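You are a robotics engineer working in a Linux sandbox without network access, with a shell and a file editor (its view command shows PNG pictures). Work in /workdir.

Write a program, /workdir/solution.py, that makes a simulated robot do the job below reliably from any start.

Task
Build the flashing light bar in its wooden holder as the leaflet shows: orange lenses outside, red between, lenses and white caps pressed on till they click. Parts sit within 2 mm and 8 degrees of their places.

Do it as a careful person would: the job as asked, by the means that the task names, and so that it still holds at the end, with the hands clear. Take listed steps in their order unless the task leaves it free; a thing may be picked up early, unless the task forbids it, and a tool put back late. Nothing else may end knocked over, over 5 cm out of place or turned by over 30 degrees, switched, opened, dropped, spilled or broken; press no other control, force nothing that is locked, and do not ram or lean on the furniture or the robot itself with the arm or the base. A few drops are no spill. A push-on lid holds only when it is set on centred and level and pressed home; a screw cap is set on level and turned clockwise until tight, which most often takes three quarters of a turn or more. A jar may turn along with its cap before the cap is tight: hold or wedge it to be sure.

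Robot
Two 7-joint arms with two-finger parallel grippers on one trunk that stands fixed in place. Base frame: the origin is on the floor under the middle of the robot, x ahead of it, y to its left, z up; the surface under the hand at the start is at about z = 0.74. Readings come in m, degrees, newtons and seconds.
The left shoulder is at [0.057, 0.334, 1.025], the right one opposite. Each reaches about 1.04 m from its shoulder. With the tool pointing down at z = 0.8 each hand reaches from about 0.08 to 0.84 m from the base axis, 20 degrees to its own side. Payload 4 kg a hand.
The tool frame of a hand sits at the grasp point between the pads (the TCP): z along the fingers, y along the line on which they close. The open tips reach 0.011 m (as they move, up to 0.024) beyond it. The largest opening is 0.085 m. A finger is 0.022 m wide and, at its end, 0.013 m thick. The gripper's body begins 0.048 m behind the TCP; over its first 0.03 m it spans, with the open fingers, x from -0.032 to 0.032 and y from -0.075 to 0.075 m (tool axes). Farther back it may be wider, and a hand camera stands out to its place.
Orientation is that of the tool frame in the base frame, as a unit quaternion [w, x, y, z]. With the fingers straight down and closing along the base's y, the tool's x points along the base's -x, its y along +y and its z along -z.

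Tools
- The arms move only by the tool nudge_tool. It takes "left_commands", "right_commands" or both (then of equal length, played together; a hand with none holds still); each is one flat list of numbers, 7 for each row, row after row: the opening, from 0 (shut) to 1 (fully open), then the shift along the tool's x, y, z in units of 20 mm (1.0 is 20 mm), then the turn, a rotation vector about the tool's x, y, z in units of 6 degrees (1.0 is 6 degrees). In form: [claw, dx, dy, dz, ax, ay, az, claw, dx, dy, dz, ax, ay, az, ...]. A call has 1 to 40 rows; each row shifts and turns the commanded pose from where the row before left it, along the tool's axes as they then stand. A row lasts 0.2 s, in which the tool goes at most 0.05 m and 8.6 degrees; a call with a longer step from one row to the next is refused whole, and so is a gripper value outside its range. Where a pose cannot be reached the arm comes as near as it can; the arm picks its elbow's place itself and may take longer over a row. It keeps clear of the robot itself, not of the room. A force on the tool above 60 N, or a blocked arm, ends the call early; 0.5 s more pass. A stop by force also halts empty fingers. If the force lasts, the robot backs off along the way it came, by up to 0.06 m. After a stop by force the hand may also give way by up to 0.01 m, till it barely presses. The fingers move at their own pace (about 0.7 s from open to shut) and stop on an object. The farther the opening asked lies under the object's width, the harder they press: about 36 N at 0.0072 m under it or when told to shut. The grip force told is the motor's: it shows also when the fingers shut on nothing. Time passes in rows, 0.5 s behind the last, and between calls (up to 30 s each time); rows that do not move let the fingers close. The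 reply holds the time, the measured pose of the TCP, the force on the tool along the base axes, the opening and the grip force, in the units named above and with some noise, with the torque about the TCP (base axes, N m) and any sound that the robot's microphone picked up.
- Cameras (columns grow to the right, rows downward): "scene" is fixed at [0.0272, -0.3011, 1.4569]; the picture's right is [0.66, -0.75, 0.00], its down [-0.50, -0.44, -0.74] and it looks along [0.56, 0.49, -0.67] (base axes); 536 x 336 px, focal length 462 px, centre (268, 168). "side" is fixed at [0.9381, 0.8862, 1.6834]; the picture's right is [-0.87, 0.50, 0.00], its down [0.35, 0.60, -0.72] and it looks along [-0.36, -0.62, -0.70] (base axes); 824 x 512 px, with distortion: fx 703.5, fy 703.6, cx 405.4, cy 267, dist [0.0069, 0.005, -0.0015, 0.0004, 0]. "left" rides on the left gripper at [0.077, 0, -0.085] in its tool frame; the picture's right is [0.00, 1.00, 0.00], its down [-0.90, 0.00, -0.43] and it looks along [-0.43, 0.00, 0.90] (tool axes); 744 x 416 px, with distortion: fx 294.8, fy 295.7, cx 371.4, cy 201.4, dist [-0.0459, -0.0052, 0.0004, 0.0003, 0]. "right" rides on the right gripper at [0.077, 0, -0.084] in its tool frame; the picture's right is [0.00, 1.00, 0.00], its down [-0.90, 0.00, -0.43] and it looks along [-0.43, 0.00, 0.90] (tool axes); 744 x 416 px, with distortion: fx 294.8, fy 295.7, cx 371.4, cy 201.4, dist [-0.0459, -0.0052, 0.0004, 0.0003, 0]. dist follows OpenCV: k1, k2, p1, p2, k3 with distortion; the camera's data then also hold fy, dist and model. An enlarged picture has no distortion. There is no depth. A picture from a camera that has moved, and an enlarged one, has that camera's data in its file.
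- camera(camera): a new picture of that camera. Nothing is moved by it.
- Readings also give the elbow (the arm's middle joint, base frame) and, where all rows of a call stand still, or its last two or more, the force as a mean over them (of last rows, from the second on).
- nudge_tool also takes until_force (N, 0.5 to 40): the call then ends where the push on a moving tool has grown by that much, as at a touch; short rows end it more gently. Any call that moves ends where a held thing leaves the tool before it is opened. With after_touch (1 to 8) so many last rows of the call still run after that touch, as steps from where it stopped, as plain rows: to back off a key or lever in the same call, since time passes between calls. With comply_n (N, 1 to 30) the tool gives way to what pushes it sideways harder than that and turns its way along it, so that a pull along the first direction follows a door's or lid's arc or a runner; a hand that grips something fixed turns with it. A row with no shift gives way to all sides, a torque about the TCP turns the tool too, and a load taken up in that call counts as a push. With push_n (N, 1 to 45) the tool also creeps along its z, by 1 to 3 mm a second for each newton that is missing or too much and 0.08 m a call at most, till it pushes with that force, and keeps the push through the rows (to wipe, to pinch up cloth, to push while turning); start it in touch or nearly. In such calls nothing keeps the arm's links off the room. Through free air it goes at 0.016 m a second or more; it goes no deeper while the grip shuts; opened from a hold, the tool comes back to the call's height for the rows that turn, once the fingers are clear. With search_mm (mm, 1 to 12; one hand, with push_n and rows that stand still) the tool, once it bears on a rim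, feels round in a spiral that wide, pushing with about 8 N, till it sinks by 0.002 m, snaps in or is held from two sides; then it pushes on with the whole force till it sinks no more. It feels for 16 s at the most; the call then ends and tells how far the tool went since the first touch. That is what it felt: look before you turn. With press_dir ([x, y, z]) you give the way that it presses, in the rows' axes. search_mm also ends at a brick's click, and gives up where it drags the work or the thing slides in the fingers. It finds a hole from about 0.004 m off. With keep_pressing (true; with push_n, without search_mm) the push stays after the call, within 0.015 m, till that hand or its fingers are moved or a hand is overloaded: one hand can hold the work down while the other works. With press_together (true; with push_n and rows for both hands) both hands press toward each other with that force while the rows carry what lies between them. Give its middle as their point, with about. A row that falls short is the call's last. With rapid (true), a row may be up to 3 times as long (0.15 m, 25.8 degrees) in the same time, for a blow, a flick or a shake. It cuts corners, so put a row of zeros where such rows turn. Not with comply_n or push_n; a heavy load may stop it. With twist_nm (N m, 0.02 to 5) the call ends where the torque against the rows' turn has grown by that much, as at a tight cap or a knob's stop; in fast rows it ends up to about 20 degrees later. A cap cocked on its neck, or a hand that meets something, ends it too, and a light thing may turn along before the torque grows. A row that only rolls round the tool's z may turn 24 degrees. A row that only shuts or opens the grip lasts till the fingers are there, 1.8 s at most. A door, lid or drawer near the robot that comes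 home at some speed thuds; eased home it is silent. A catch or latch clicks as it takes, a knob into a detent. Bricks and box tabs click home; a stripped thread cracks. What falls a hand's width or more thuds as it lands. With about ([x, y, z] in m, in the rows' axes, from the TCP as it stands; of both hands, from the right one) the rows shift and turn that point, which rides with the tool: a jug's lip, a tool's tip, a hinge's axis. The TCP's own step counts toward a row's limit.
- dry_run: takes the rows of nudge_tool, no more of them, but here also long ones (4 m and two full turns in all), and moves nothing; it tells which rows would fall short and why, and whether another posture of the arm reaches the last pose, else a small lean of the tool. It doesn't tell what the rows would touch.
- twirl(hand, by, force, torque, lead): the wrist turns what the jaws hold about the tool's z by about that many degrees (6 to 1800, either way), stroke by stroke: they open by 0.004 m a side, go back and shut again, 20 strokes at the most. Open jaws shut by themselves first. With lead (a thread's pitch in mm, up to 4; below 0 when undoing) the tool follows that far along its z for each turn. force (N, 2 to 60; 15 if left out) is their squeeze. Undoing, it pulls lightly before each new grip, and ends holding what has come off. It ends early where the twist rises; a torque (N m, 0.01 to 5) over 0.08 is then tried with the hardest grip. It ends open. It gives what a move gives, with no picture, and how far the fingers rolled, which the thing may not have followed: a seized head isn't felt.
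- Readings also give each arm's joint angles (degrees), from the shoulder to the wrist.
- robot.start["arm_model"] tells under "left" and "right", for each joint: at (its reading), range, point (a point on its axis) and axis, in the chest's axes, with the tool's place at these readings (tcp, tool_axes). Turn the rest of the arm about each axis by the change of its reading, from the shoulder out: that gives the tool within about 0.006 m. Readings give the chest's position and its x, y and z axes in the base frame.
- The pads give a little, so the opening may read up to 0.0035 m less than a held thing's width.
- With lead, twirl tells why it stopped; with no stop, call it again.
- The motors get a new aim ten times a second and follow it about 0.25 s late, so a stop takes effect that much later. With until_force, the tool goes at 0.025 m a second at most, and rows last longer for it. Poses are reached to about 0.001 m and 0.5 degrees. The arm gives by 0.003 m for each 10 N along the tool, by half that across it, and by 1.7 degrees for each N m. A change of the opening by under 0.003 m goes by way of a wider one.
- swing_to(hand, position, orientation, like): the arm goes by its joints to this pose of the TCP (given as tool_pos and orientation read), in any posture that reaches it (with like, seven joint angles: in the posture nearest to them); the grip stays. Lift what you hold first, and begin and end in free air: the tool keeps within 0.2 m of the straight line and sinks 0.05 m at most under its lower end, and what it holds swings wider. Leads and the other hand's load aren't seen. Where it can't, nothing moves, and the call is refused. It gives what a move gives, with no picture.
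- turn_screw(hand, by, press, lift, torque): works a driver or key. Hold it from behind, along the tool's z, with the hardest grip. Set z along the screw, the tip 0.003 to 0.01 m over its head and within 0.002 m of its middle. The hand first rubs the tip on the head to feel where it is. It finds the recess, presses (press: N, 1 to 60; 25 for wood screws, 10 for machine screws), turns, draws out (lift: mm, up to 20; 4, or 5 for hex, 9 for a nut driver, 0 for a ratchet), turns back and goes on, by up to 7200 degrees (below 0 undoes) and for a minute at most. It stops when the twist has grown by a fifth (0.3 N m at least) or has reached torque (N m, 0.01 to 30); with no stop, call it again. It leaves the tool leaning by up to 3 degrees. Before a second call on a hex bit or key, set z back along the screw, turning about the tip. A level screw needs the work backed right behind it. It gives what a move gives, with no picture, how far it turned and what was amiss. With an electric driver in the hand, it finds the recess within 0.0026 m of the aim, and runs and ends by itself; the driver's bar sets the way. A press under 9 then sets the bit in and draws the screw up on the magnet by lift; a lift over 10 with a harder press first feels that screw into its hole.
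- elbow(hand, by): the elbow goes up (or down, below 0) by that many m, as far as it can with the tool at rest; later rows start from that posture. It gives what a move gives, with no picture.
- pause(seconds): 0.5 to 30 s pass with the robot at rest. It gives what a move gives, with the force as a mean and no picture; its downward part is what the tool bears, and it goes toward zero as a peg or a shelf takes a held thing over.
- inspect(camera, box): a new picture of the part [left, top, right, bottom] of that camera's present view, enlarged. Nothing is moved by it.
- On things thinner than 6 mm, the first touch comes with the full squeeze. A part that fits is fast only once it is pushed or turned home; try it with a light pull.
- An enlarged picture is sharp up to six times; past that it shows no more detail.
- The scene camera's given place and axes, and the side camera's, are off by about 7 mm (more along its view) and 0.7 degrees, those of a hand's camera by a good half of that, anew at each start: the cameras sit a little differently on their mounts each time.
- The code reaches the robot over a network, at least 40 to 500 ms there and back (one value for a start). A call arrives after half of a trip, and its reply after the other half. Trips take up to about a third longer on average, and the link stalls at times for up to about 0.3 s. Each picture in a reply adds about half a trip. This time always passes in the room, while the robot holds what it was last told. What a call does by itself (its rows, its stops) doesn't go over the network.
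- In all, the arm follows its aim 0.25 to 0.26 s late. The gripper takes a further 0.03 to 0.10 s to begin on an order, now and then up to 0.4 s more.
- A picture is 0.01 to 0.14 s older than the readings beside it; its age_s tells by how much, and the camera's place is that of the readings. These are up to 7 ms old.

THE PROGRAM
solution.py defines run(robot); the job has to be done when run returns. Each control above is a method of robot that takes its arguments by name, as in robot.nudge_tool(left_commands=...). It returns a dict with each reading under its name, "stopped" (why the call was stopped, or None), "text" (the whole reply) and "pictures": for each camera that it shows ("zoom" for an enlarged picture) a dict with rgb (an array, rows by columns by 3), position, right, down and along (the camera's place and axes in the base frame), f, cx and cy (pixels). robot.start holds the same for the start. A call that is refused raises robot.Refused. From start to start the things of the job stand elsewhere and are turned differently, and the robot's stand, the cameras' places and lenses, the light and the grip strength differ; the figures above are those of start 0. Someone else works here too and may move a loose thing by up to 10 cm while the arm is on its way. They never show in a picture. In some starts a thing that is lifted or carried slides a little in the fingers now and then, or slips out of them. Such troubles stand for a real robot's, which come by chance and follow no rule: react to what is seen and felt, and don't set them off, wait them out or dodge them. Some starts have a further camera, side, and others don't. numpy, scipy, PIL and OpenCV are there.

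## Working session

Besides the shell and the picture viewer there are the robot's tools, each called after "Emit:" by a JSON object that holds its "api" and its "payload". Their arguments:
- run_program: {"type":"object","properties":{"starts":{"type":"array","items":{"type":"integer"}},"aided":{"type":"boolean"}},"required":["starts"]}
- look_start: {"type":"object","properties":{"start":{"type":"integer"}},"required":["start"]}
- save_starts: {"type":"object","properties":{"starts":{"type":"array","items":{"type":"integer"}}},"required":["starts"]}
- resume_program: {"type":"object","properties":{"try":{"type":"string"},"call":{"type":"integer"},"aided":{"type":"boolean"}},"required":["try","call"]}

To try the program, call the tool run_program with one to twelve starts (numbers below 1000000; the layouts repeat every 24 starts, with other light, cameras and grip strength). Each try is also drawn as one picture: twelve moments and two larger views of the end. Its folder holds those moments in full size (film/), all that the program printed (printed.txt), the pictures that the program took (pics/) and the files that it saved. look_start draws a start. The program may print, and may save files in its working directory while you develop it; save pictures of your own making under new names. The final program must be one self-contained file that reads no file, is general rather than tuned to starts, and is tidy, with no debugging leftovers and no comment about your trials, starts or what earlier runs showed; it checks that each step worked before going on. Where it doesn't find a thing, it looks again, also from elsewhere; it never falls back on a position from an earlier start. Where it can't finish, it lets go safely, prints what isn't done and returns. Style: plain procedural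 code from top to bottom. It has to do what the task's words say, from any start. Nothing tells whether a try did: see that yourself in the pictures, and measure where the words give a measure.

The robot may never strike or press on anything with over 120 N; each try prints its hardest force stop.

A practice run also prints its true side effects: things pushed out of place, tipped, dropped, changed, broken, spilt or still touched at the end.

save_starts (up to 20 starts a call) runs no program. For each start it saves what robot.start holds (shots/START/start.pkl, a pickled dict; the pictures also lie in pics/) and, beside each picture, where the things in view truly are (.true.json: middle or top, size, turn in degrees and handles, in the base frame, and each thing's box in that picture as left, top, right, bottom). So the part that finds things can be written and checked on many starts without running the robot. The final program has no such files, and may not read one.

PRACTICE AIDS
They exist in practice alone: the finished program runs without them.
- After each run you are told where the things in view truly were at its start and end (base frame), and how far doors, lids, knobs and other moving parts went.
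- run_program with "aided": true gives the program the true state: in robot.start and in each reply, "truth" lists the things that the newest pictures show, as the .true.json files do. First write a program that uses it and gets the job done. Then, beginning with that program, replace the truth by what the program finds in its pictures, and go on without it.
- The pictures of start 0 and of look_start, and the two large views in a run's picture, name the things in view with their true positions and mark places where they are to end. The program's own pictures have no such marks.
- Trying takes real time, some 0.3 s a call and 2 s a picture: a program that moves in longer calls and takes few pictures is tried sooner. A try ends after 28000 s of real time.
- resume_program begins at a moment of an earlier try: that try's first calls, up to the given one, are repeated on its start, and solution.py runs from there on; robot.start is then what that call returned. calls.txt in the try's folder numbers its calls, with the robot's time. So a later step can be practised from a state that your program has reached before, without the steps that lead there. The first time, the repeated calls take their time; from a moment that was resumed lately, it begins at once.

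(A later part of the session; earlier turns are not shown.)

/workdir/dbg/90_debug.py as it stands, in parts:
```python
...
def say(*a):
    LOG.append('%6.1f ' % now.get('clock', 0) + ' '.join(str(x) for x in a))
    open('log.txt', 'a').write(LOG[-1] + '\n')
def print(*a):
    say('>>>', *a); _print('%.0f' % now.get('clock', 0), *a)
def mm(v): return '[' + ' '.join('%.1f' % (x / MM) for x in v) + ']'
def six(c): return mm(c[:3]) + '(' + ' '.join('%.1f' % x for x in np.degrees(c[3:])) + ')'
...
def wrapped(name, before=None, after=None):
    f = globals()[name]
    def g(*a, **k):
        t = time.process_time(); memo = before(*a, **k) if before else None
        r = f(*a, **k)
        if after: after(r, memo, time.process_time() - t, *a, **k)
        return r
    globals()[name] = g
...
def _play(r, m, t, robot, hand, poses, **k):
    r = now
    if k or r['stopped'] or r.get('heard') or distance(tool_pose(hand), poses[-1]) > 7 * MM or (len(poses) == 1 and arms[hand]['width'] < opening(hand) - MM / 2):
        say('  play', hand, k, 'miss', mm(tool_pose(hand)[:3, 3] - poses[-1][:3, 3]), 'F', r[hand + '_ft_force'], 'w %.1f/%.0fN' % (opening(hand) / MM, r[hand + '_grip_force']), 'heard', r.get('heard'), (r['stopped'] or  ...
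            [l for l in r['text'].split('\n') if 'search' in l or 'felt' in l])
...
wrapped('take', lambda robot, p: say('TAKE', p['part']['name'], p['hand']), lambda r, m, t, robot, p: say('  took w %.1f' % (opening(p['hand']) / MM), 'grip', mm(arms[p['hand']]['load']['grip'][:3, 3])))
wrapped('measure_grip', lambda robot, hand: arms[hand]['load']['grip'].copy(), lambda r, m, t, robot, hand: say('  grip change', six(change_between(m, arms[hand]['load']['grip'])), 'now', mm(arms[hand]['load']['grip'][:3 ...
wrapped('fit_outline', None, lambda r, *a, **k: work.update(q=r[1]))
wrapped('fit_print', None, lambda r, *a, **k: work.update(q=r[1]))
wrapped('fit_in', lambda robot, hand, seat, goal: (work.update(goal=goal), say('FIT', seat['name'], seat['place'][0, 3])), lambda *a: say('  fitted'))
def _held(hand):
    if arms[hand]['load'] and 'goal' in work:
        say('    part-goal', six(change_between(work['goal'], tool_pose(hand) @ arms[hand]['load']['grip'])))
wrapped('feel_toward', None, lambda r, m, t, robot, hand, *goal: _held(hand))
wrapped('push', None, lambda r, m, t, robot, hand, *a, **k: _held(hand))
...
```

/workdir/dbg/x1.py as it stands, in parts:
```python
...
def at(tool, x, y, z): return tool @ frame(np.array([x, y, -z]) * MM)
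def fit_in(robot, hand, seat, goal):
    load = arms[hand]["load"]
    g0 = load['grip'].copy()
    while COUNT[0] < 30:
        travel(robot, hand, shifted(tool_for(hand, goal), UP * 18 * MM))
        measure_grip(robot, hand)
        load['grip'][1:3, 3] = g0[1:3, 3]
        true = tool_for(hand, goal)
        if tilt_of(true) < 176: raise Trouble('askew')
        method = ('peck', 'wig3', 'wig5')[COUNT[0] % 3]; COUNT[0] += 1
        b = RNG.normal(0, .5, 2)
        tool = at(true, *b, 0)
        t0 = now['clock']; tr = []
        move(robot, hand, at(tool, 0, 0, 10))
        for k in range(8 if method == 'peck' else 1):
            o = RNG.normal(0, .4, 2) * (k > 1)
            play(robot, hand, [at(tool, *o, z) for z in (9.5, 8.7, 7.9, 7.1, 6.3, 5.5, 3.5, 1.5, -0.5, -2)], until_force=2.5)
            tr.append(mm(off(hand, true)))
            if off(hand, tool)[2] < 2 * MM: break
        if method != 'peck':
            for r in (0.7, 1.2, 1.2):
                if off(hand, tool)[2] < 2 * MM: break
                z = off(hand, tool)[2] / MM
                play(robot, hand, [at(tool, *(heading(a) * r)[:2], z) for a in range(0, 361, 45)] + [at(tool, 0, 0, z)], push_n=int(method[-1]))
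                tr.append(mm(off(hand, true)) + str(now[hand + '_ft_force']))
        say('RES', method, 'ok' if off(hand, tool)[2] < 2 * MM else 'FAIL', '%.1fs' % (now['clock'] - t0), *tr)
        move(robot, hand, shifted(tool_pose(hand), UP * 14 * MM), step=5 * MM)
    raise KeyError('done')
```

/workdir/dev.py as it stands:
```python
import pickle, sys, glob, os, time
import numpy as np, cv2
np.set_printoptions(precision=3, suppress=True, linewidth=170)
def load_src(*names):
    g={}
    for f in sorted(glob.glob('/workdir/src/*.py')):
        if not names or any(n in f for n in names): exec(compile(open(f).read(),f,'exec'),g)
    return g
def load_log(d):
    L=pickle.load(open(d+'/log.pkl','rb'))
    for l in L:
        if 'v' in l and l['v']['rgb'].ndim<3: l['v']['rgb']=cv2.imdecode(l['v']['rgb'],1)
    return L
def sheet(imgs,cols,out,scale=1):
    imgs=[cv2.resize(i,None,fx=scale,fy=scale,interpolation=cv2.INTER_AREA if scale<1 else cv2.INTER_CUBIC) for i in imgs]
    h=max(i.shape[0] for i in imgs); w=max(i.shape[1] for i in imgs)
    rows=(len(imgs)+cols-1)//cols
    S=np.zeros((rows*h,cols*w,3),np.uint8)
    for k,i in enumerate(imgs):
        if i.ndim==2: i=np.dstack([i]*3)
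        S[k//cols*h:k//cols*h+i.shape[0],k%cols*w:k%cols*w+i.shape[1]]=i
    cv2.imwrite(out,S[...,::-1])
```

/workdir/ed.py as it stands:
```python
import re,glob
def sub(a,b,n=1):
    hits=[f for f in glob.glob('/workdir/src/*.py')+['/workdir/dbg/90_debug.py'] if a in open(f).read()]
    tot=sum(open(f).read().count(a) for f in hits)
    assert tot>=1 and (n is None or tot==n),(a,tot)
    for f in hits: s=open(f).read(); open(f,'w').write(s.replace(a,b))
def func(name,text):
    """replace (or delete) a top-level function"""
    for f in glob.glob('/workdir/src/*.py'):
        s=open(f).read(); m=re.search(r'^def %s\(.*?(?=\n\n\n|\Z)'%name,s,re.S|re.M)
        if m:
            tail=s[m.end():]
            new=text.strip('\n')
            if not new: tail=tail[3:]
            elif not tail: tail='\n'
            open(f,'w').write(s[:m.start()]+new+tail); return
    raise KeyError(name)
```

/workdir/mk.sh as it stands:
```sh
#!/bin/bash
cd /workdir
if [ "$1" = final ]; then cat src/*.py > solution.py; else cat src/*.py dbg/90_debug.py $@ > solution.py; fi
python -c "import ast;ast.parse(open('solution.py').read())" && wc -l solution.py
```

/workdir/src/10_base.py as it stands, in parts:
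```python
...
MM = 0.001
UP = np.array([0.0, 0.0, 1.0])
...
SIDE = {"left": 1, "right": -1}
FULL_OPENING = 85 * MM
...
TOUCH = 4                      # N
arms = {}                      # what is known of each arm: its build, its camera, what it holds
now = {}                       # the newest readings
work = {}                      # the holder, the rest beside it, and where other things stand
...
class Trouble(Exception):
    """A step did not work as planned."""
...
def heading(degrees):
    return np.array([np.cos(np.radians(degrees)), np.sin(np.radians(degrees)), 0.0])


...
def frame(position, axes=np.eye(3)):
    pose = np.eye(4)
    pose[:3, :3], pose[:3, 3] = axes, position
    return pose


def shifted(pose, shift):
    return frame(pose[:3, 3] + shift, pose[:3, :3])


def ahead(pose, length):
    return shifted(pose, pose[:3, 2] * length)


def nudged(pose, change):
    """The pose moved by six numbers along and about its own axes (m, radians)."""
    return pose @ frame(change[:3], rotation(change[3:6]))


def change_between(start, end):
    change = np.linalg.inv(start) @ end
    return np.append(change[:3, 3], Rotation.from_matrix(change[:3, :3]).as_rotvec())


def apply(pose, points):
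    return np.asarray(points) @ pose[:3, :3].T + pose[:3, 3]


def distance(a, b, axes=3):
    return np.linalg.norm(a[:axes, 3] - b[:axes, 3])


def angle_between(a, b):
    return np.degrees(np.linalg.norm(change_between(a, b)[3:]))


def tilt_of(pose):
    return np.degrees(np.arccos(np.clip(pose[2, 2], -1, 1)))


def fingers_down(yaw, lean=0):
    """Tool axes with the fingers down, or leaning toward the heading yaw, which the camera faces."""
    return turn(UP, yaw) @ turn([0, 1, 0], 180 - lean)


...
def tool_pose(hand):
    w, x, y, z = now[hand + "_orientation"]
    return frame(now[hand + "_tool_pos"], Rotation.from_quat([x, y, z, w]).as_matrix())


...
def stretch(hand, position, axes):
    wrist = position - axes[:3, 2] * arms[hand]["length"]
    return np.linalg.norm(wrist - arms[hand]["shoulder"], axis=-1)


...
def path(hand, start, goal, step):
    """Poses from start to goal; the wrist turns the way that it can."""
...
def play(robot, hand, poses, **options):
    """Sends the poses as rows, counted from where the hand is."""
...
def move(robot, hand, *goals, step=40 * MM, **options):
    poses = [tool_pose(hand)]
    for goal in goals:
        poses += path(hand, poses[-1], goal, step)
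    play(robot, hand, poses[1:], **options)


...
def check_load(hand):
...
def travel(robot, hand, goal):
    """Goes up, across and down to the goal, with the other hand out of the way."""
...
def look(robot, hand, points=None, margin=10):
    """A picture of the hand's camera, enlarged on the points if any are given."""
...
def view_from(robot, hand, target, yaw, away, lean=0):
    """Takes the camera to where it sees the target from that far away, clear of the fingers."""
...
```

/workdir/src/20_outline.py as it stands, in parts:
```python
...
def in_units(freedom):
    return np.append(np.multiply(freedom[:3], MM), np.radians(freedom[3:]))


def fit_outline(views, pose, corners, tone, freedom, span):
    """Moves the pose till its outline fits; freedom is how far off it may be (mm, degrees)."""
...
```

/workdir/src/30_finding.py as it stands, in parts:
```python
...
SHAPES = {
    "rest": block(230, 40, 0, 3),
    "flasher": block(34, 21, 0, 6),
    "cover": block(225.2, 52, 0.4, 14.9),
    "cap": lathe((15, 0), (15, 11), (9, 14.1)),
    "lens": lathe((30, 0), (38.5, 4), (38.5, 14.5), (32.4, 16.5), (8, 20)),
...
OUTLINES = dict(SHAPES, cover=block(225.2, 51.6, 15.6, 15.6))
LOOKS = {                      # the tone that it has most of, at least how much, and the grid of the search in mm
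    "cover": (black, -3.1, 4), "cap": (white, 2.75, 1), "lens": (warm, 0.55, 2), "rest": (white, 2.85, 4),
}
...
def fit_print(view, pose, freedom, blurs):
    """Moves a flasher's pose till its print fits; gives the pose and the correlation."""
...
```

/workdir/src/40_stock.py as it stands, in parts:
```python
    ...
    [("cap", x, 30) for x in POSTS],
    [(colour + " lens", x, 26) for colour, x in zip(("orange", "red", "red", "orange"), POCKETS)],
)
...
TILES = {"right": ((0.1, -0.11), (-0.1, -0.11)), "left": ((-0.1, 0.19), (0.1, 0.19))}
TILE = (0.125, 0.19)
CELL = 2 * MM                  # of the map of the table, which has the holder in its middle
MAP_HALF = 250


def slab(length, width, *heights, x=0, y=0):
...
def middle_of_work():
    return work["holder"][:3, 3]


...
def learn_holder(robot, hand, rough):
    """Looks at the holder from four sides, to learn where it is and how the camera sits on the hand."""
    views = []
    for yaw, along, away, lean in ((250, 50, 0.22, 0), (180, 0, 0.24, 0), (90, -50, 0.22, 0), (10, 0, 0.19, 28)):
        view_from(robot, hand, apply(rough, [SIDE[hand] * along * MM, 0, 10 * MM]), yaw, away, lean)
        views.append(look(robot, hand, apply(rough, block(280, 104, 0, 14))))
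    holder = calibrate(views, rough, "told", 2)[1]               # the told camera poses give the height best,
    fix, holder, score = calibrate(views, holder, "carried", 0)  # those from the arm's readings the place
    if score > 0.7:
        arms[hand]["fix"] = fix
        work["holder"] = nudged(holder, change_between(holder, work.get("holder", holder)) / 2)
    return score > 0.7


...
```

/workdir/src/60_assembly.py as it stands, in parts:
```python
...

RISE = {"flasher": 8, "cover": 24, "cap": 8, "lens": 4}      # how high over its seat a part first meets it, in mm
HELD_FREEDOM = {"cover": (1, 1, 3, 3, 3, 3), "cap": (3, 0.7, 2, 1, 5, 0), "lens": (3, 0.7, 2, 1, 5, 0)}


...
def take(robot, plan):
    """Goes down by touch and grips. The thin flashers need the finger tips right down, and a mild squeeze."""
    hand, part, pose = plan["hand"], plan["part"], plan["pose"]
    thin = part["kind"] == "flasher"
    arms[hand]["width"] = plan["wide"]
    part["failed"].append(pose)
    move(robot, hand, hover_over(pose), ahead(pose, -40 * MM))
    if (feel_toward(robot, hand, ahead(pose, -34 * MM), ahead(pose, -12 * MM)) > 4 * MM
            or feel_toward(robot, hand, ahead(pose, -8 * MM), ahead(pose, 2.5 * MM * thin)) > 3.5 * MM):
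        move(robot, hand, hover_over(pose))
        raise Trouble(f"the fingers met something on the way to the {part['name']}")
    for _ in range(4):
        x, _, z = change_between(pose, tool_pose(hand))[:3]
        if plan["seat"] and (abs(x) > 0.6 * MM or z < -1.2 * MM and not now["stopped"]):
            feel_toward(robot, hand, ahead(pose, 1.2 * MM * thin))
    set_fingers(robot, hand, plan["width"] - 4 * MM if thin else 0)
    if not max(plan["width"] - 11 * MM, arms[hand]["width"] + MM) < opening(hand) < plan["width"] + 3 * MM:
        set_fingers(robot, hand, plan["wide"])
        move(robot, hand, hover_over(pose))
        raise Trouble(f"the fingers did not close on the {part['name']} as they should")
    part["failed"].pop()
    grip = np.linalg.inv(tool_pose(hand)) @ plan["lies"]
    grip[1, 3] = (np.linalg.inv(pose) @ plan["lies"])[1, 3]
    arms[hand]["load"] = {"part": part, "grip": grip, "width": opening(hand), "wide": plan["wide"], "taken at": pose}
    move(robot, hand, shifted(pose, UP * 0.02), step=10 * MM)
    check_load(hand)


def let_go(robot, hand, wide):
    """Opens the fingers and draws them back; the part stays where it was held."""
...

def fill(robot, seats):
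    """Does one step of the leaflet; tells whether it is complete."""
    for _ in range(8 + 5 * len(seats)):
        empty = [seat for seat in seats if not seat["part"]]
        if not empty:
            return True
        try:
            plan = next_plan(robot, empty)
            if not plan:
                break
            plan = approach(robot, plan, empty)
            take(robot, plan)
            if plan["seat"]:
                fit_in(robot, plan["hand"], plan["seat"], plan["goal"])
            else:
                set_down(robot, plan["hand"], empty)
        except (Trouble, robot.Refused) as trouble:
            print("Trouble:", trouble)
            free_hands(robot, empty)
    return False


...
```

View /workdir/tmp/a.png

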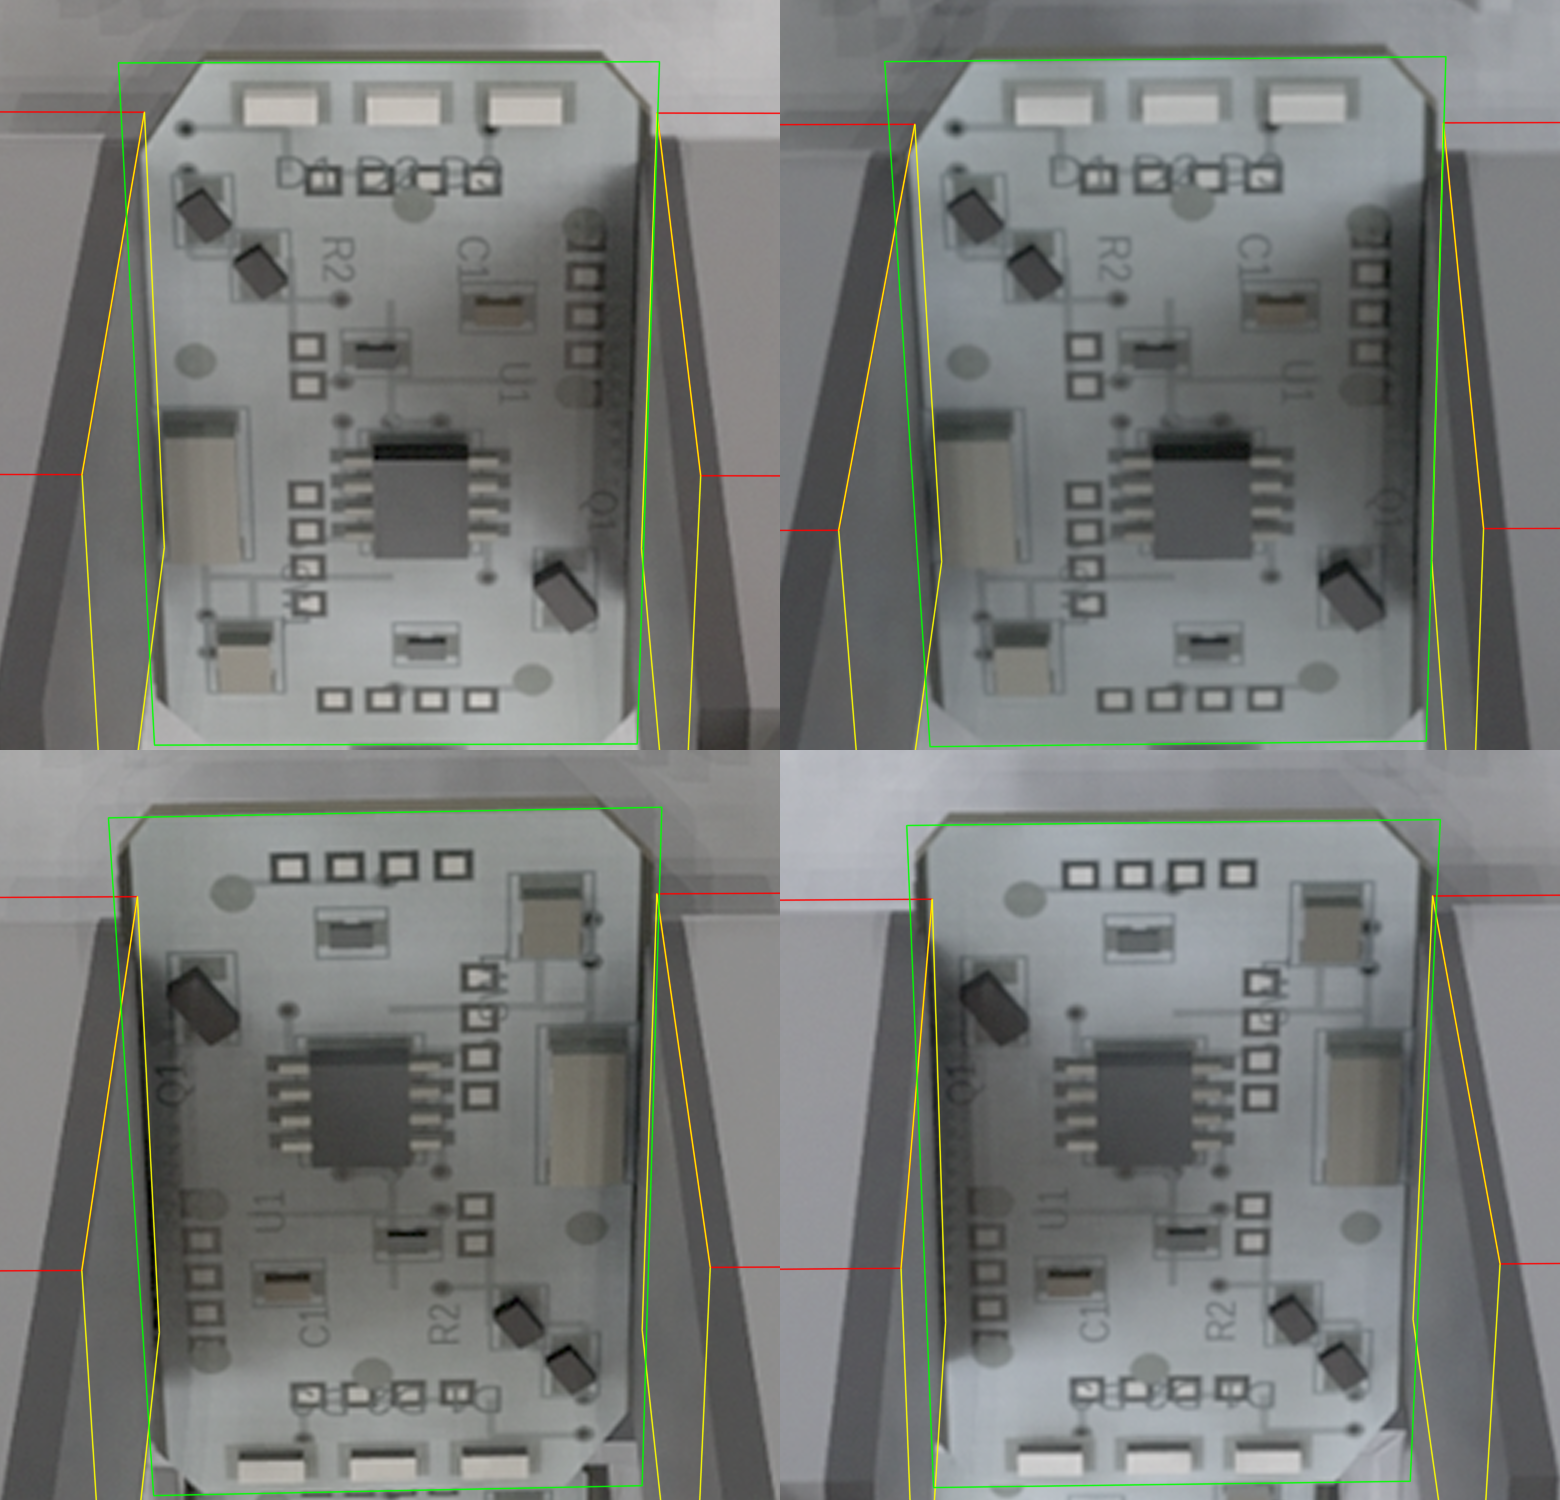

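```bash
cd /workdir; python - <<'E'
from dev import *
rows=pickle.load(open('tmp/g2.pkl','rb'))
import collections
D=collections.defaultdict(list)
for r in rows:
    if r[0]=='look_again': D[r[1],r[2]].append(np.r_[r[6].T@r[3],(r[6].T@r[4])[:2],r[3][:2]])
for k,v in D.items(): print(k,len(v),np.mean(v,0).round(1),np.std(v,0).round(1))
E
grep -h calibrate runs/016_start*/log.txt runs/017*/log.txt | cut -c1-120
```

```text
('3_start0', None) 8 [0.1 0.1 0.5 0.3 0.1 0.2 0.1] [0.7 0.9 0.4 0.8 0.9 1.1 0.3]
('3_start1', None) 18 [-0.2 -0.2  0.2 -0.1 -0.2  0.7 -0.4] [0.8 0.9 0.5 0.8 0.9 0.5 0.8]
('3_start2', None) 18 [ 0.3 -1.   0.6  0.5 -1.   1.3 -0.3] [0.6 0.8 0.4 0.6 0.9 0.5 0.3]
('3_start5', None) 4 [ 0.5 -0.   0.5  0.7 -0.   0.7 -0.5] [0.5 1.1 0.1 0.5 1.1 0.7 0.7]
('6_start0', 'left') 3 [-0.4 -0.4  0.2 -0.3 -0.4  0.1  0.2] [0.2 0.  0.4 0.1 0.  0.4 0.3]
('6_start0', 'right') 2 [ 0.1 -0.1  1.   0.4 -0.1  0.1  0.1] [0.  0.1 0.1 0.1 0.1 0.  0. ]
('6_start1', 'left') 4 [ 0.1 -0.2  1.5  0.6 -0.2  0.2  0. ] [0.3 0.1 0.5 0.2 0.1 0.5 0.3]
('6_start1', 'right') 3 [ 0.6 -0.6  0.3  0.8 -0.6 -0.4  0. ] [0.1 0.2 0.2 0.1 0.2 0.8 0.1]
('6_start2', 'left') 4 [ 0.1 -0.2  1.   0.4 -0.2 -0.1 -0. ] [0.2 0.4 0.3 0.1 0.4 0.2 0.4]
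('6_start5', 'left') 3 [ 0.5 -0.1  0.8  0.9 -0.1  0.4 -0.3] [0.2 0.1 0.3 0.3 0.1 0.2 0.3]
('6_start5', 'right') 2 [ 0.4  0.4 -1.3 -0.1  0.4  0.2 -0.1] [0.6 0.3 0.1 0.6 0.3 0.7 0.4]
  25.8 calibrate [0.1 1.1 8.3](-0.2 -0.4 0.3) [576.6 54.8 740.3] -90.15 score 0.95 t 0.5
  25.8 calibrate [0.9 -0.5 7.5](-0.3 -0.5 0.2) [574.9 55.4 740.3] -90.16 score 0.94 t 0.3
  74.9 calibrate [0.0 -3.0 -1.7](0.0 0.5 0.1) [574.7 55.0 740.0] -90.05 score 0.92 t 0.6
  74.9 calibrate [-0.4 -1.5 -1.3](0.3 0.5 0.2) [575.1 54.9 740.0] -90.15 score 0.92 t 0.5
  25.1 calibrate [1.1 0.3 0.9](-0.2 -0.3 0.3) [675.9 -45.4 739.5] -90.17 score 0.93 t 0.5
  25.1 calibrate [1.2 -0.2 0.5](-0.2 -0.3 0.4) [675.1 -45.0 739.5] -90.23 score 0.93 t 0.3
  73.6 calibrate [2.4 -3.2 5.9](-0.3 0.3 0.1) [674.8 -44.6 739.8] -89.83 score 0.94 t 0.8
  73.6 calibrate [1.8 -2.0 6.2](-0.2 0.1 0.4) [675.1 -45.2 739.8] -90.24 score 0.94 t 0.5
  41.7 calibrate [-1.5 0.9 -3.1](0.0 -0.0 -0.4) [624.6 104.8 740.0] -89.88 score 0.94 t 0.5
  41.7 calibrate [-1.4 2.0 -2.7](0.3 0.1 -0.5) [625.0 105.0 740.0] -89.73 score 0.95 t 0.4
  93.2 calibrate [1.7 1.7 -0.6](-0.1 0.0 -0.2) [626.5 104.7 739.9] -89.80 score 0.92 t 0.9
  93.2 calibrate [1.8 2.0 -0.8](0.3 -0.1 0.2) [625.2 104.9 739.9] -90.24 score 0.91 t 0.7
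  37.2 calibrate [-1.0 2.3 -6.0](0.1 0.2 0.1) [574.8 103.7 741.3] -89.83 score 0.94 t 0.4
  37.2 calibrate [-0.2 2.2 -5.8](0.1 0.3 0.0) [575.0 104.7 741.3] -89.63 score 0.95 t 0.3
  88.0 calibrate [-3.2 -2.2 -6.3](0.2 0.4 0.4) [576.3 104.8 739.3] -89.94 score 0.93 t 0.5
  88.0 calibrate [-3.7 -3.0 -6.7](0.2 0.5 0.3) [575.2 104.7 739.3] -89.84 score 0.93 t 0.6
  26.0 calibrate [1.0 0.5 0.8](-0.2 -0.3 0.3) [675.8 -45.4 739.5] -90.13 score 0.94 t 0.6
  26.0 calibrate [1.1 -0.6 0.5](-0.4 -0.2 0.4) [675.0 -45.0 739.5] -90.18 score 0.93 t 0.6
  82.2 calibrate [2.4 -3.7 6.0](-0.4 0.3 0.1) [674.8 -44.6 739.8] -89.79 score 0.94 t 0.6
  82.2 calibrate [2.3 -2.1 6.0](-0.2 -0.0 0.2) [675.3 -45.3 739.8] -90.02 score 0.93 t 0.6
  42.5 calibrate [-1.5 0.3 -2.7](-0.0 -0.1 -0.3) [624.8 105.0 739.4] -90.04 score 0.94 t 0.6
  42.5 calibrate [-2.2 0.8 -2.4](0.1 0.2 -0.3) [625.1 105.2 739.4] -89.87 score 0.94 t 0.6
  99.9 calibrate [1.7 1.7 -0.4](-0.0 0.0 -0.1) [626.6 104.6 739.7] -89.83 score 0.92 t 0.6
  99.9 calibrate [2.1 1.1 -0.9](0.2 -0.1 -0.1) [625.2 104.9 739.7] -89.93 score 0.92 t 0.6
```

```bash
cd /workdir
cat > /tmp/e.py <<'E'
import sys; sys.path.insert(0,'/workdir')
from ed import *
func('feel_toward','''
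def feel_toward(robot, hand, *goals, step=5 * MM):
    """Moves slowly by the goals, or till a touch; tells how far the hand is from the last, along its fingers."""
    move(robot, hand, *goals, step=step, until_force=TOUCH)
    return change_between(tool_pose(hand), goals[-1])[2]
''')
sub('''def ahead(pose, length):''','''def above(pose, mm):
    return shifted(pose, UP * mm * MM)


def ahead(pose, length):''')
sub('''    for yaw, along, away, lean in ((250, 50, 0.22, 0), (180, 0, 0.24, 0), (90, -50, 0.22, 0), (10, 0, 0.19, 28)):
        view_from(robot, hand, apply(rough, [SIDE[hand] * along * MM, 0, 10 * MM]), yaw, away, lean)
''','''    for yaw, along, across, away, lean in CALIBRATION_VIEWS:
        view_from(robot, hand, apply(rough, np.array([SIDE[hand] * along, across, 10]) * MM), yaw, away, lean)
''')
sub('''TILE = (0.125, 0.19)
''','''TILE = (0.125, 0.19)
CALIBRATION_VIEWS = (          # the hand's yaw, the point looked at along and across the bar, the distance, the lean
    (250, 50, 0, 0.22, 0), (180, 0, 25, 0.15, 0), (90, -50, 0, 0.22, 0), (0, 0, -25, 0.15, 0), (10, 0, 0, 0.21, 28),
)
''')
sub('from four sides','from all sides')
sub('" lens", x, 26)','" lens", x, 24.3)')
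sub('''RISE = {"flasher": 8, "cover": 24, "cap": 8, "lens": 4}      # how high over its seat a part first meets it, in mm
HELD_FREEDOM = {"cover": (1, 1, 3, 3, 3, 3), "cap": (3, 0.7, 2, 1, 5, 0), "lens": (3, 0.7, 2, 1, 5, 0)}
''','''RISE = {"flasher": 8, "cover": 12, "cap": 8, "lens": 6}      # how high over its seat a part may meet a rim, in mm
GIVE = np.array([0.15, 0.15, 0.3]) * MM                      # of the arm, for each newton
''')
sub('''    grip = np.linalg.inv(tool_pose(hand)) @ plan["lies"]
    grip[1, 3] = (np.linalg.inv(pose) @ plan["lies"])[1, 3]
''','''    x, _, z = change_between(pose, tool_pose(hand))[:3]
    grip = shifted(np.linalg.inv(pose) @ plan["lies"], [-x, 0, -z])
''')
func('measure_grip','''
def check_grip(robot, hand):
    """Looks how a flasher sits in the fingers: they must be at its middle to pass between the brackets."""
    load = arms[hand]["load"]
    expected = tool_pose(hand) @ load["grip"]
    view = look(robot, hand, apply(expected, SHAPES["flasher"]), 22)
    guesses = [fit_print(view, nudged(expected, in_units((x, 0, 0, 0, 0, 0))), (3, 0.5, 2, 1, 8, 1), (1.0, 0.5))
               for x in (0, -3, 3, -6, 6)]
    pose, score = fit_print(view, max(guesses, key=lambda fit: fit[1])[0], (3, 1, 1.5, 1, 8, 1), (0.5, 0.25))
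    if score > 0.65:
        grip = np.linalg.inv(view["tool"]) @ pose
        if abs(grip[0, 3]) > 1.2 * MM or distance(pose, expected) > 2.2 * MM or angle_between(pose, expected) > 4:
            load["grip"] = grip
            raise Trouble("the flasher sits askew in the fingers")
        load["grip"][0, 3] = grip[0, 3]
''')
func('tool_for','''
def height_over(hand, pose):
    return (tool_pose(hand)[2, 3] - pose[2, 3]) / MM
''')
func('push','''
def push(robot, hand, force, rows=5, **options):
    """Presses along the fingers, then lets the arm's spring relax."""
    play(robot, hand, [tool_pose(hand)] * rows, push_n=force, **options)
    play(robot, hand, [shifted(tool_pose(hand), GIVE * now[hand + "_ft_force"])])
    check_load(hand)


def lower_in(robot, hand, entry, tool, rise, tries):
    """Goes down gently by the entry pose; after each touch on a rim it lifts a little and tries just beside."""
    for attempt in range(tries):
        aside = tool[:3, :3] @ (heading(137.5 * attempt) * [1, 0.6, 0]) * 0.5 * MM * np.sqrt(max(attempt - 1, 0))
        start = above(entry, rise + 1.5) if height_over(hand, tool) > rise - 2.5 else above(tool, rise - 2.5)
        feel_toward(robot, hand, *(shifted(pose, aside) for pose in (start, above(entry, rise - 2.5))),
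                    above(tool, -2), step=1.5 * MM)
        check_load(hand)
        if height_over(hand, tool) < 1.5:
            return True
    return False


def seat_flasher(robot, hand, tool):
    """The fingers must find the gap between the brackets first; then the pocket's bevel centres the board."""
    check_grip(robot, hand)
    grip = arms[hand]["load"]["grip"]
    return lower_in(robot, hand, tool(shifted(grip, [-grip[0, 3], 0, 0])), tool(grip), RISE["flasher"], 12)
''')
func('fit_in','''
def fit_in(robot, hand, seat, goal):
    """Sets the held part into its seat by touch, and presses it on if it is to click."""
    load = arms[hand]["load"]
    part, kind = load["part"], load["part"]["kind"]
    rise = RISE[kind]
    travel(robot, hand, above(goal @ np.linalg.inv(load["grip"]), rise + 10 + 10 * (kind == "cover")))
    if kind == "flasher":
        check_grip(robot, hand)
    tool = goal @ np.linalg.inv(load["grip"])
    entry = tool @ frame([load["grip"][0, 3] * (kind == "flasher"), 0, 0])
    move(robot, hand, above(entry, rise + 3))
    now["clicked"] = False
    if kind == "flasher":
        home = lower_in(robot, hand, entry, tool, rise, 12)
    elif kind == "cover":
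        home = lower_in(robot, hand, entry, tool, rise, 8) or feel_round(robot, hand, tool, 9) < 1.5
    else:
        home = click_on(robot, hand, tool, rise)
    if not home:
        move(robot, hand, above(tool, rise + 10), step=5 * MM)
        raise Trouble(f"the {part['name']} did not go into its place")
    let_go(robot, hand, load["width"] + 7 * MM)
    part.update(seat=seat, pose=goal)
    seat["part"] = part
''')
func('seat_flasher','''
def feel_round(robot, hand, tool, force):
    """Searches for the way in with a wider spiral; tells how high over the seat the hand ends."""
    push(robot, hand, force, 2, search_mm=4)
    return height_over(hand, tool)


def click_on(robot, hand, tool, rise):
    """Sets a cap or a lens on its place and presses it home; tells whether it clicked."""
    for _ in range(3):
        feel_toward(robot, hand, above(tool, rise + 2), above(tool, -2), step=3 * MM)
        check_load(hand)
        if height_over(hand, tool) > 4 and not now["clicked"]:
            feel_round(robot, hand, tool, 9)
        push(robot, hand, 10 if now["clicked"] else 18)
        if now["clicked"]:
            return True
        move(robot, hand, above(tool, rise + 3))
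    return False
''')
sub('''def fill(robot, seats):''','''def seen_in_seat(view, part):
    """Where the view shows a fitted part, or None if it is not about its seat."""
    kind = part["kind"]
    if kind == "flasher":
        pose, score = fit_print(view, part["pose"], (3, 3, 0.7, 8, 8, 8), (1.0, 0.5, 0.25))
    else:
        pose, score = fit_outline([view], part["pose"], OUTLINES[kind], LOOKS[kind][0], (3, 3, 2, 3, 3, 2), 5)
    return pose if score > (0.66 if kind == "flasher" else 0.4) else None


def review(robot, seats):
    hand = min(SIDE, key=lambda hand: stretch(hand, middle_of_work(), fingers_down(0)))
    arms[hand]["width"] = FULL_OPENING
    view_from(robot, hand, middle_of_work() + UP * 0.02, 0, 0.2)
    view = look(robot, hand, np.vstack([apply(seat["part"]["pose"], SHAPES[seat["part"]["kind"]]) for seat in seats]))
    for seat in seats:
        seen_in_seat(view, seat["part"])


def fill(robot, seats):''')
sub('''        if not empty:
            return True
''','''        if not empty:
            review(robot, seats)
            return True
''')
sub('''wrapped('measure_grip', lambda robot, hand: arms[hand]['load']['grip'].copy(), lambda r, m, t, robot, hand: say('  grip change', six(change_between(m, arms[hand]['load']['grip'])), 'now', mm(arms[hand]['load']['grip'][:3, 3]), 'q %.2f' % work.get('q', -1)))
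wrapped('fit_outline', None, lambda r, *a, **k: work.update(q=r[1]))
wrapped('fit_print', None, lambda r, *a, **k: work.update(q=r[1]))''','''wrapped('check_grip', None, lambda r, m, t, robot, hand: say('  in hand', mm(change_between(tool_pose(hand), work['fit'])), 'tilt %.1f' % tilt_of(work['fit']), 'q %.2f' % work.get('q', -1)))
wrapped('fit_outline', None, lambda r, *a, **k: work.update(q=r[1], fit=r[0]))
wrapped('fit_print', None, lambda r, *a, **k: work.update(q=r[1], fit=r[0]))
wrapped('seen_in_seat', None, lambda r, m, t, v, part: say('  SEEN', part['name'], six(change_between(part['pose'], work['fit'])), 'q %.2f' % work['q']))''')
sub("mm(change_between(tool_pose(hand), work['fit']))","mm(change_between(tool_pose(hand), work['fit'])[:3])")
sub("wrapped('feel_toward', None, lambda r, m, t, robot, hand, *goal: _held(hand))","wrapped('feel_toward', None, lambda r, m, t, robot, hand, *goal, **k: _held(hand))")
sub("if k or r['stopped'] or r.get('heard')","if k or r['stopped'] or r.get('heard') or np.linalg.norm(r[hand + '_ft_force']) > 4 or len(poses) == 1 and now.get('clicked')")
E
python /tmp/e.py && ./mk.sh
```

```text
1285 solution.py
```

Emit:
{"api": "run_program", "payload": {"starts": [1,2,3], "aided": true}}

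```text
start 1: the program ran to its end; ended at 613 s after 315 calls; force stops 0; side effects: none; picture: runs/018_start1/film.png
truly, at the start (base frame, m): flasher unit middle [0.539, 0.255, 0.743], turned 26.0 degrees; flasher unit middle [0.851, 0.136, 0.743], turned -32.0 degrees; flasher unit middle [0.523, 0.209, 0.743], turned 5.0 degrees; flasher unit middle [0.52, -0.007, 0.743], turned 136.0 degrees; black front cover middle [0.826, -0.095, 0.748], turned -82.0 degrees; white post cap middle [0.738, 0.08, 0.747], turned -61.0 degrees; white post cap middle [0.757, 0.12, 0.747], turned -129.0 degrees; orange lens middle [0.558, -0.186, 0.75], turned -96.0 degrees; red lens middle [0.573, -0.122, 0.75], turned 62.0 degrees; red lens middle [0.705, -0.209, 0.75], turned -86.0 degrees; orange lens middle [0.551, -0.266, 0.75], turned -79.0 degrees; red signal lamp middle [0.54, 0.31, 0.752], turned -89.0 degrees; grey back plate middle [0.675, -0.045, 0.763], turned -90.0 degrees; yellow t-shirt middle [0.629, -0.475, 0.778]; teal round cell middle [0.6, 0.295, 0.751], turned -90.0 degrees; green signal lamp middle [0.54, 0.36, 0.752], turned -85.0 degrees
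truly, at the end (base frame, m): flasher unit middle [0.676, 0.028, 0.757], turned -90.0 degrees; flasher unit middle [0.676, -0.021, 0.757], turned -90.0 degrees; flasher unit middle [0.675, -0.116, 0.757], turned -90.0 degrees; flasher unit middle [0.675, -0.068, 0.757], turned -90.0 degrees; black front cover middle [0.676, -0.044, 0.762], turned -90.0 degrees; white post cap middle [0.675, 0.058, 0.777], turned -75.0 degrees; white post cap middle [0.676, -0.148, 0.777], turned -129.0 degrees; orange lens middle [0.676, 0.028, 0.774], turned -91.0 degrees; red lens middle [0.676, -0.068, 0.774], turned 72.0 degrees; red lens middle [0.676, -0.02, 0.774], turned -82.0 degrees; orange lens middle [0.676, -0.116, 0.774], turned -75.0 degrees; grey back plate middle [0.675, -0.045, 0.763], turned -90.0 degrees; blue relay middle [0.547, 0.412, 0.758], turned -95.0 degrees; yellow fuse carrier middle [0.547, 0.46, 0.752], turned -86.0 degrees; green signal lamp middle [0.54, 0.36, 0.752], turned -85.0 degrees; brown probe block middle [0.547, 0.505, 0.752], turned -92.0 degrees
609 The light bar is built.

start 2: the program ran to its end; ended at 530 s after 233 calls; force stops 0; side effects: none; picture: runs/018_start2/film.png
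truly, at the start (base frame, m): flasher unit middle [0.518, 0.27, 0.755], turned 34.0 degrees; flasher unit middle [0.681, 0.264, 0.743], turned -14.0 degrees; flasher unit middle [0.765, 0.257, 0.743], turned 37.0 degrees; flasher unit middle [0.589, 0.365, 0.743], turned -176.0 degrees; black front cover middle [0.749, 0.082, 0.748], turned 82.0 degrees; white post cap middle [0.588, 0.325, 0.747], turned -56.0 degrees; white post cap middle [0.63, 0.268, 0.747], turned -79.0 degrees; orange lens middle [0.515, -0.041, 0.75], turned -75.0 degrees; red lens middle [0.505, 0.038, 0.75], turned 67.0 degrees; red lens middle [0.696, -0.079, 0.75], turned 133.0 degrees; orange lens middle [0.484, -0.111, 0.75], turned -64.0 degrees; teal round cell middle [0.55, 0.445, 0.751], turned -90.0 degrees; red signal lamp middle [0.49, 0.46, 0.752], turned -89.0 degrees; teal round cell middle [0.6, 0.445, 0.751], turned -90.0 degrees; spacer sleeve middle [0.68, 0.408, 0.756], turned -90.0 degrees; green signal lamp middle [0.49, 0.51, 0.752], turned -85.0 degrees
truly, at the end (base frame, m): flasher unit middle [0.625, 0.033, 0.757], turned -90.0 degrees; flasher unit middle [0.625, 0.177, 0.757], turned -90.0 degrees; flasher unit middle [0.625, 0.081, 0.757], turned -90.0 degrees; flasher unit middle [0.625, 0.128, 0.757], turned -90.0 degrees; black front cover middle [0.626, 0.104, 0.762], turned 90.0 degrees; white post cap middle [0.625, 0.208, 0.777], turned -56.0 degrees; white post cap middle [0.625, 0.002, 0.777], turned -80.0 degrees; orange lens middle [0.626, 0.176, 0.774], turned -79.0 degrees; red lens middle [0.626, 0.128, 0.774], turned 63.0 degrees; red lens middle [0.625, 0.08, 0.774], turned 137.0 degrees; orange lens middle [0.625, 0.032, 0.774], turned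 -35.0 degrees; grey back plate middle [0.625, 0.105, 0.763], turned -90.0 degrees; yellow t-shirt middle [0.579, -0.325, 0.778]; spacer sleeve middle [0.68, 0.408, 0.756], turned -90.0 degrees; leaflet middle [0.914, 0.142, 0.873], turned -93.0 degrees; teal round cell middle [0.6, 0.445, 0.751], turned -90.0 degrees
526 The light bar is built.

start 3: the program ran to its end; ended at 635 s after 282 calls; force stops 0; side effects: none; picture: runs/018_start3/film.png
truly, at the start (base frame, m): flasher unit middle [0.66, 0.309, 0.743], turned 148.0 degrees; flasher unit middle [0.548, 0.121, 0.743], turned -180.0 degrees; flasher unit middle [0.487, 0.352, 0.743], turned -161.0 degrees; flasher unit middle [0.739, 0.169, 0.743], turned 11.0 degrees; black front cover middle [0.712, 0.013, 0.748], turned -93.0 degrees; white post cap middle [0.596, 0.277, 0.747], turned -102.0 degrees; white post cap middle [0.687, 0.182, 0.747], turned -79.0 degrees; orange lens middle [0.519, -0.065, 0.75], turned -106.0 degrees; red lens middle [0.512, 0.005, 0.75], turned -78.0 degrees; red lens middle [0.696, -0.162, 0.75], turned -66.0 degrees; orange lens middle [0.596, -0.149, 0.75], turned -89.0 degrees; red signal lamp middle [0.49, 0.41, 0.752], turned -89.0 degrees; teal round cell middle [0.55, 0.395, 0.751], turned -90.0 degrees; teal round cell middle [0.6, 0.395, 0.751], turned -90.0 degrees; yellow t-shirt middle [0.579, -0.375, 0.778]; green signal lamp middle [0.49, 0.46, 0.752], turned -85.0 degrees
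truly, at the end (base frame, m): flasher unit middle [0.625, 0.028, 0.759], turned -90.0 degrees; flasher unit middle [0.625, -0.017, 0.757], turned -90.0 degrees; flasher unit middle [0.625, 0.127, 0.757], turned -90.0 degrees; flasher unit middle [0.625, 0.079, 0.757], turned -90.0 degrees; black front cover middle [0.625, 0.055, 0.762], turned -90.0 degrees; white post cap middle [0.625, 0.158, 0.777], turned -101.0 degrees; white post cap middle [0.626, -0.048, 0.777], turned -153.0 degrees; orange lens middle [0.625, -0.017, 0.774], turned -109.0 degrees; red lens middle [0.625, 0.079, 0.774], turned -87.0 degrees; red lens middle [0.625, 0.031, 0.774], turned -67.0 degrees; orange lens middle [0.625, 0.127, 0.774], turned -93.0 degrees; grey back plate middle [0.625, 0.055, 0.763], turned -90.0 degrees; yellow t-shirt middle [0.579, -0.375, 0.778]; spacer sleeve middle [0.683, 0.359, 0.756], turned -91.0 degrees; leaflet middle [0.922, 0.054, 0.873], turned -101.0 degrees; teal round cell middle [0.6, 0.395, 0.751], turned -90.0 degrees
175 Trouble: the flasher sits askew in the fingers
272 Trouble: the flasher did not go into its place
630 The light bar is built.
```

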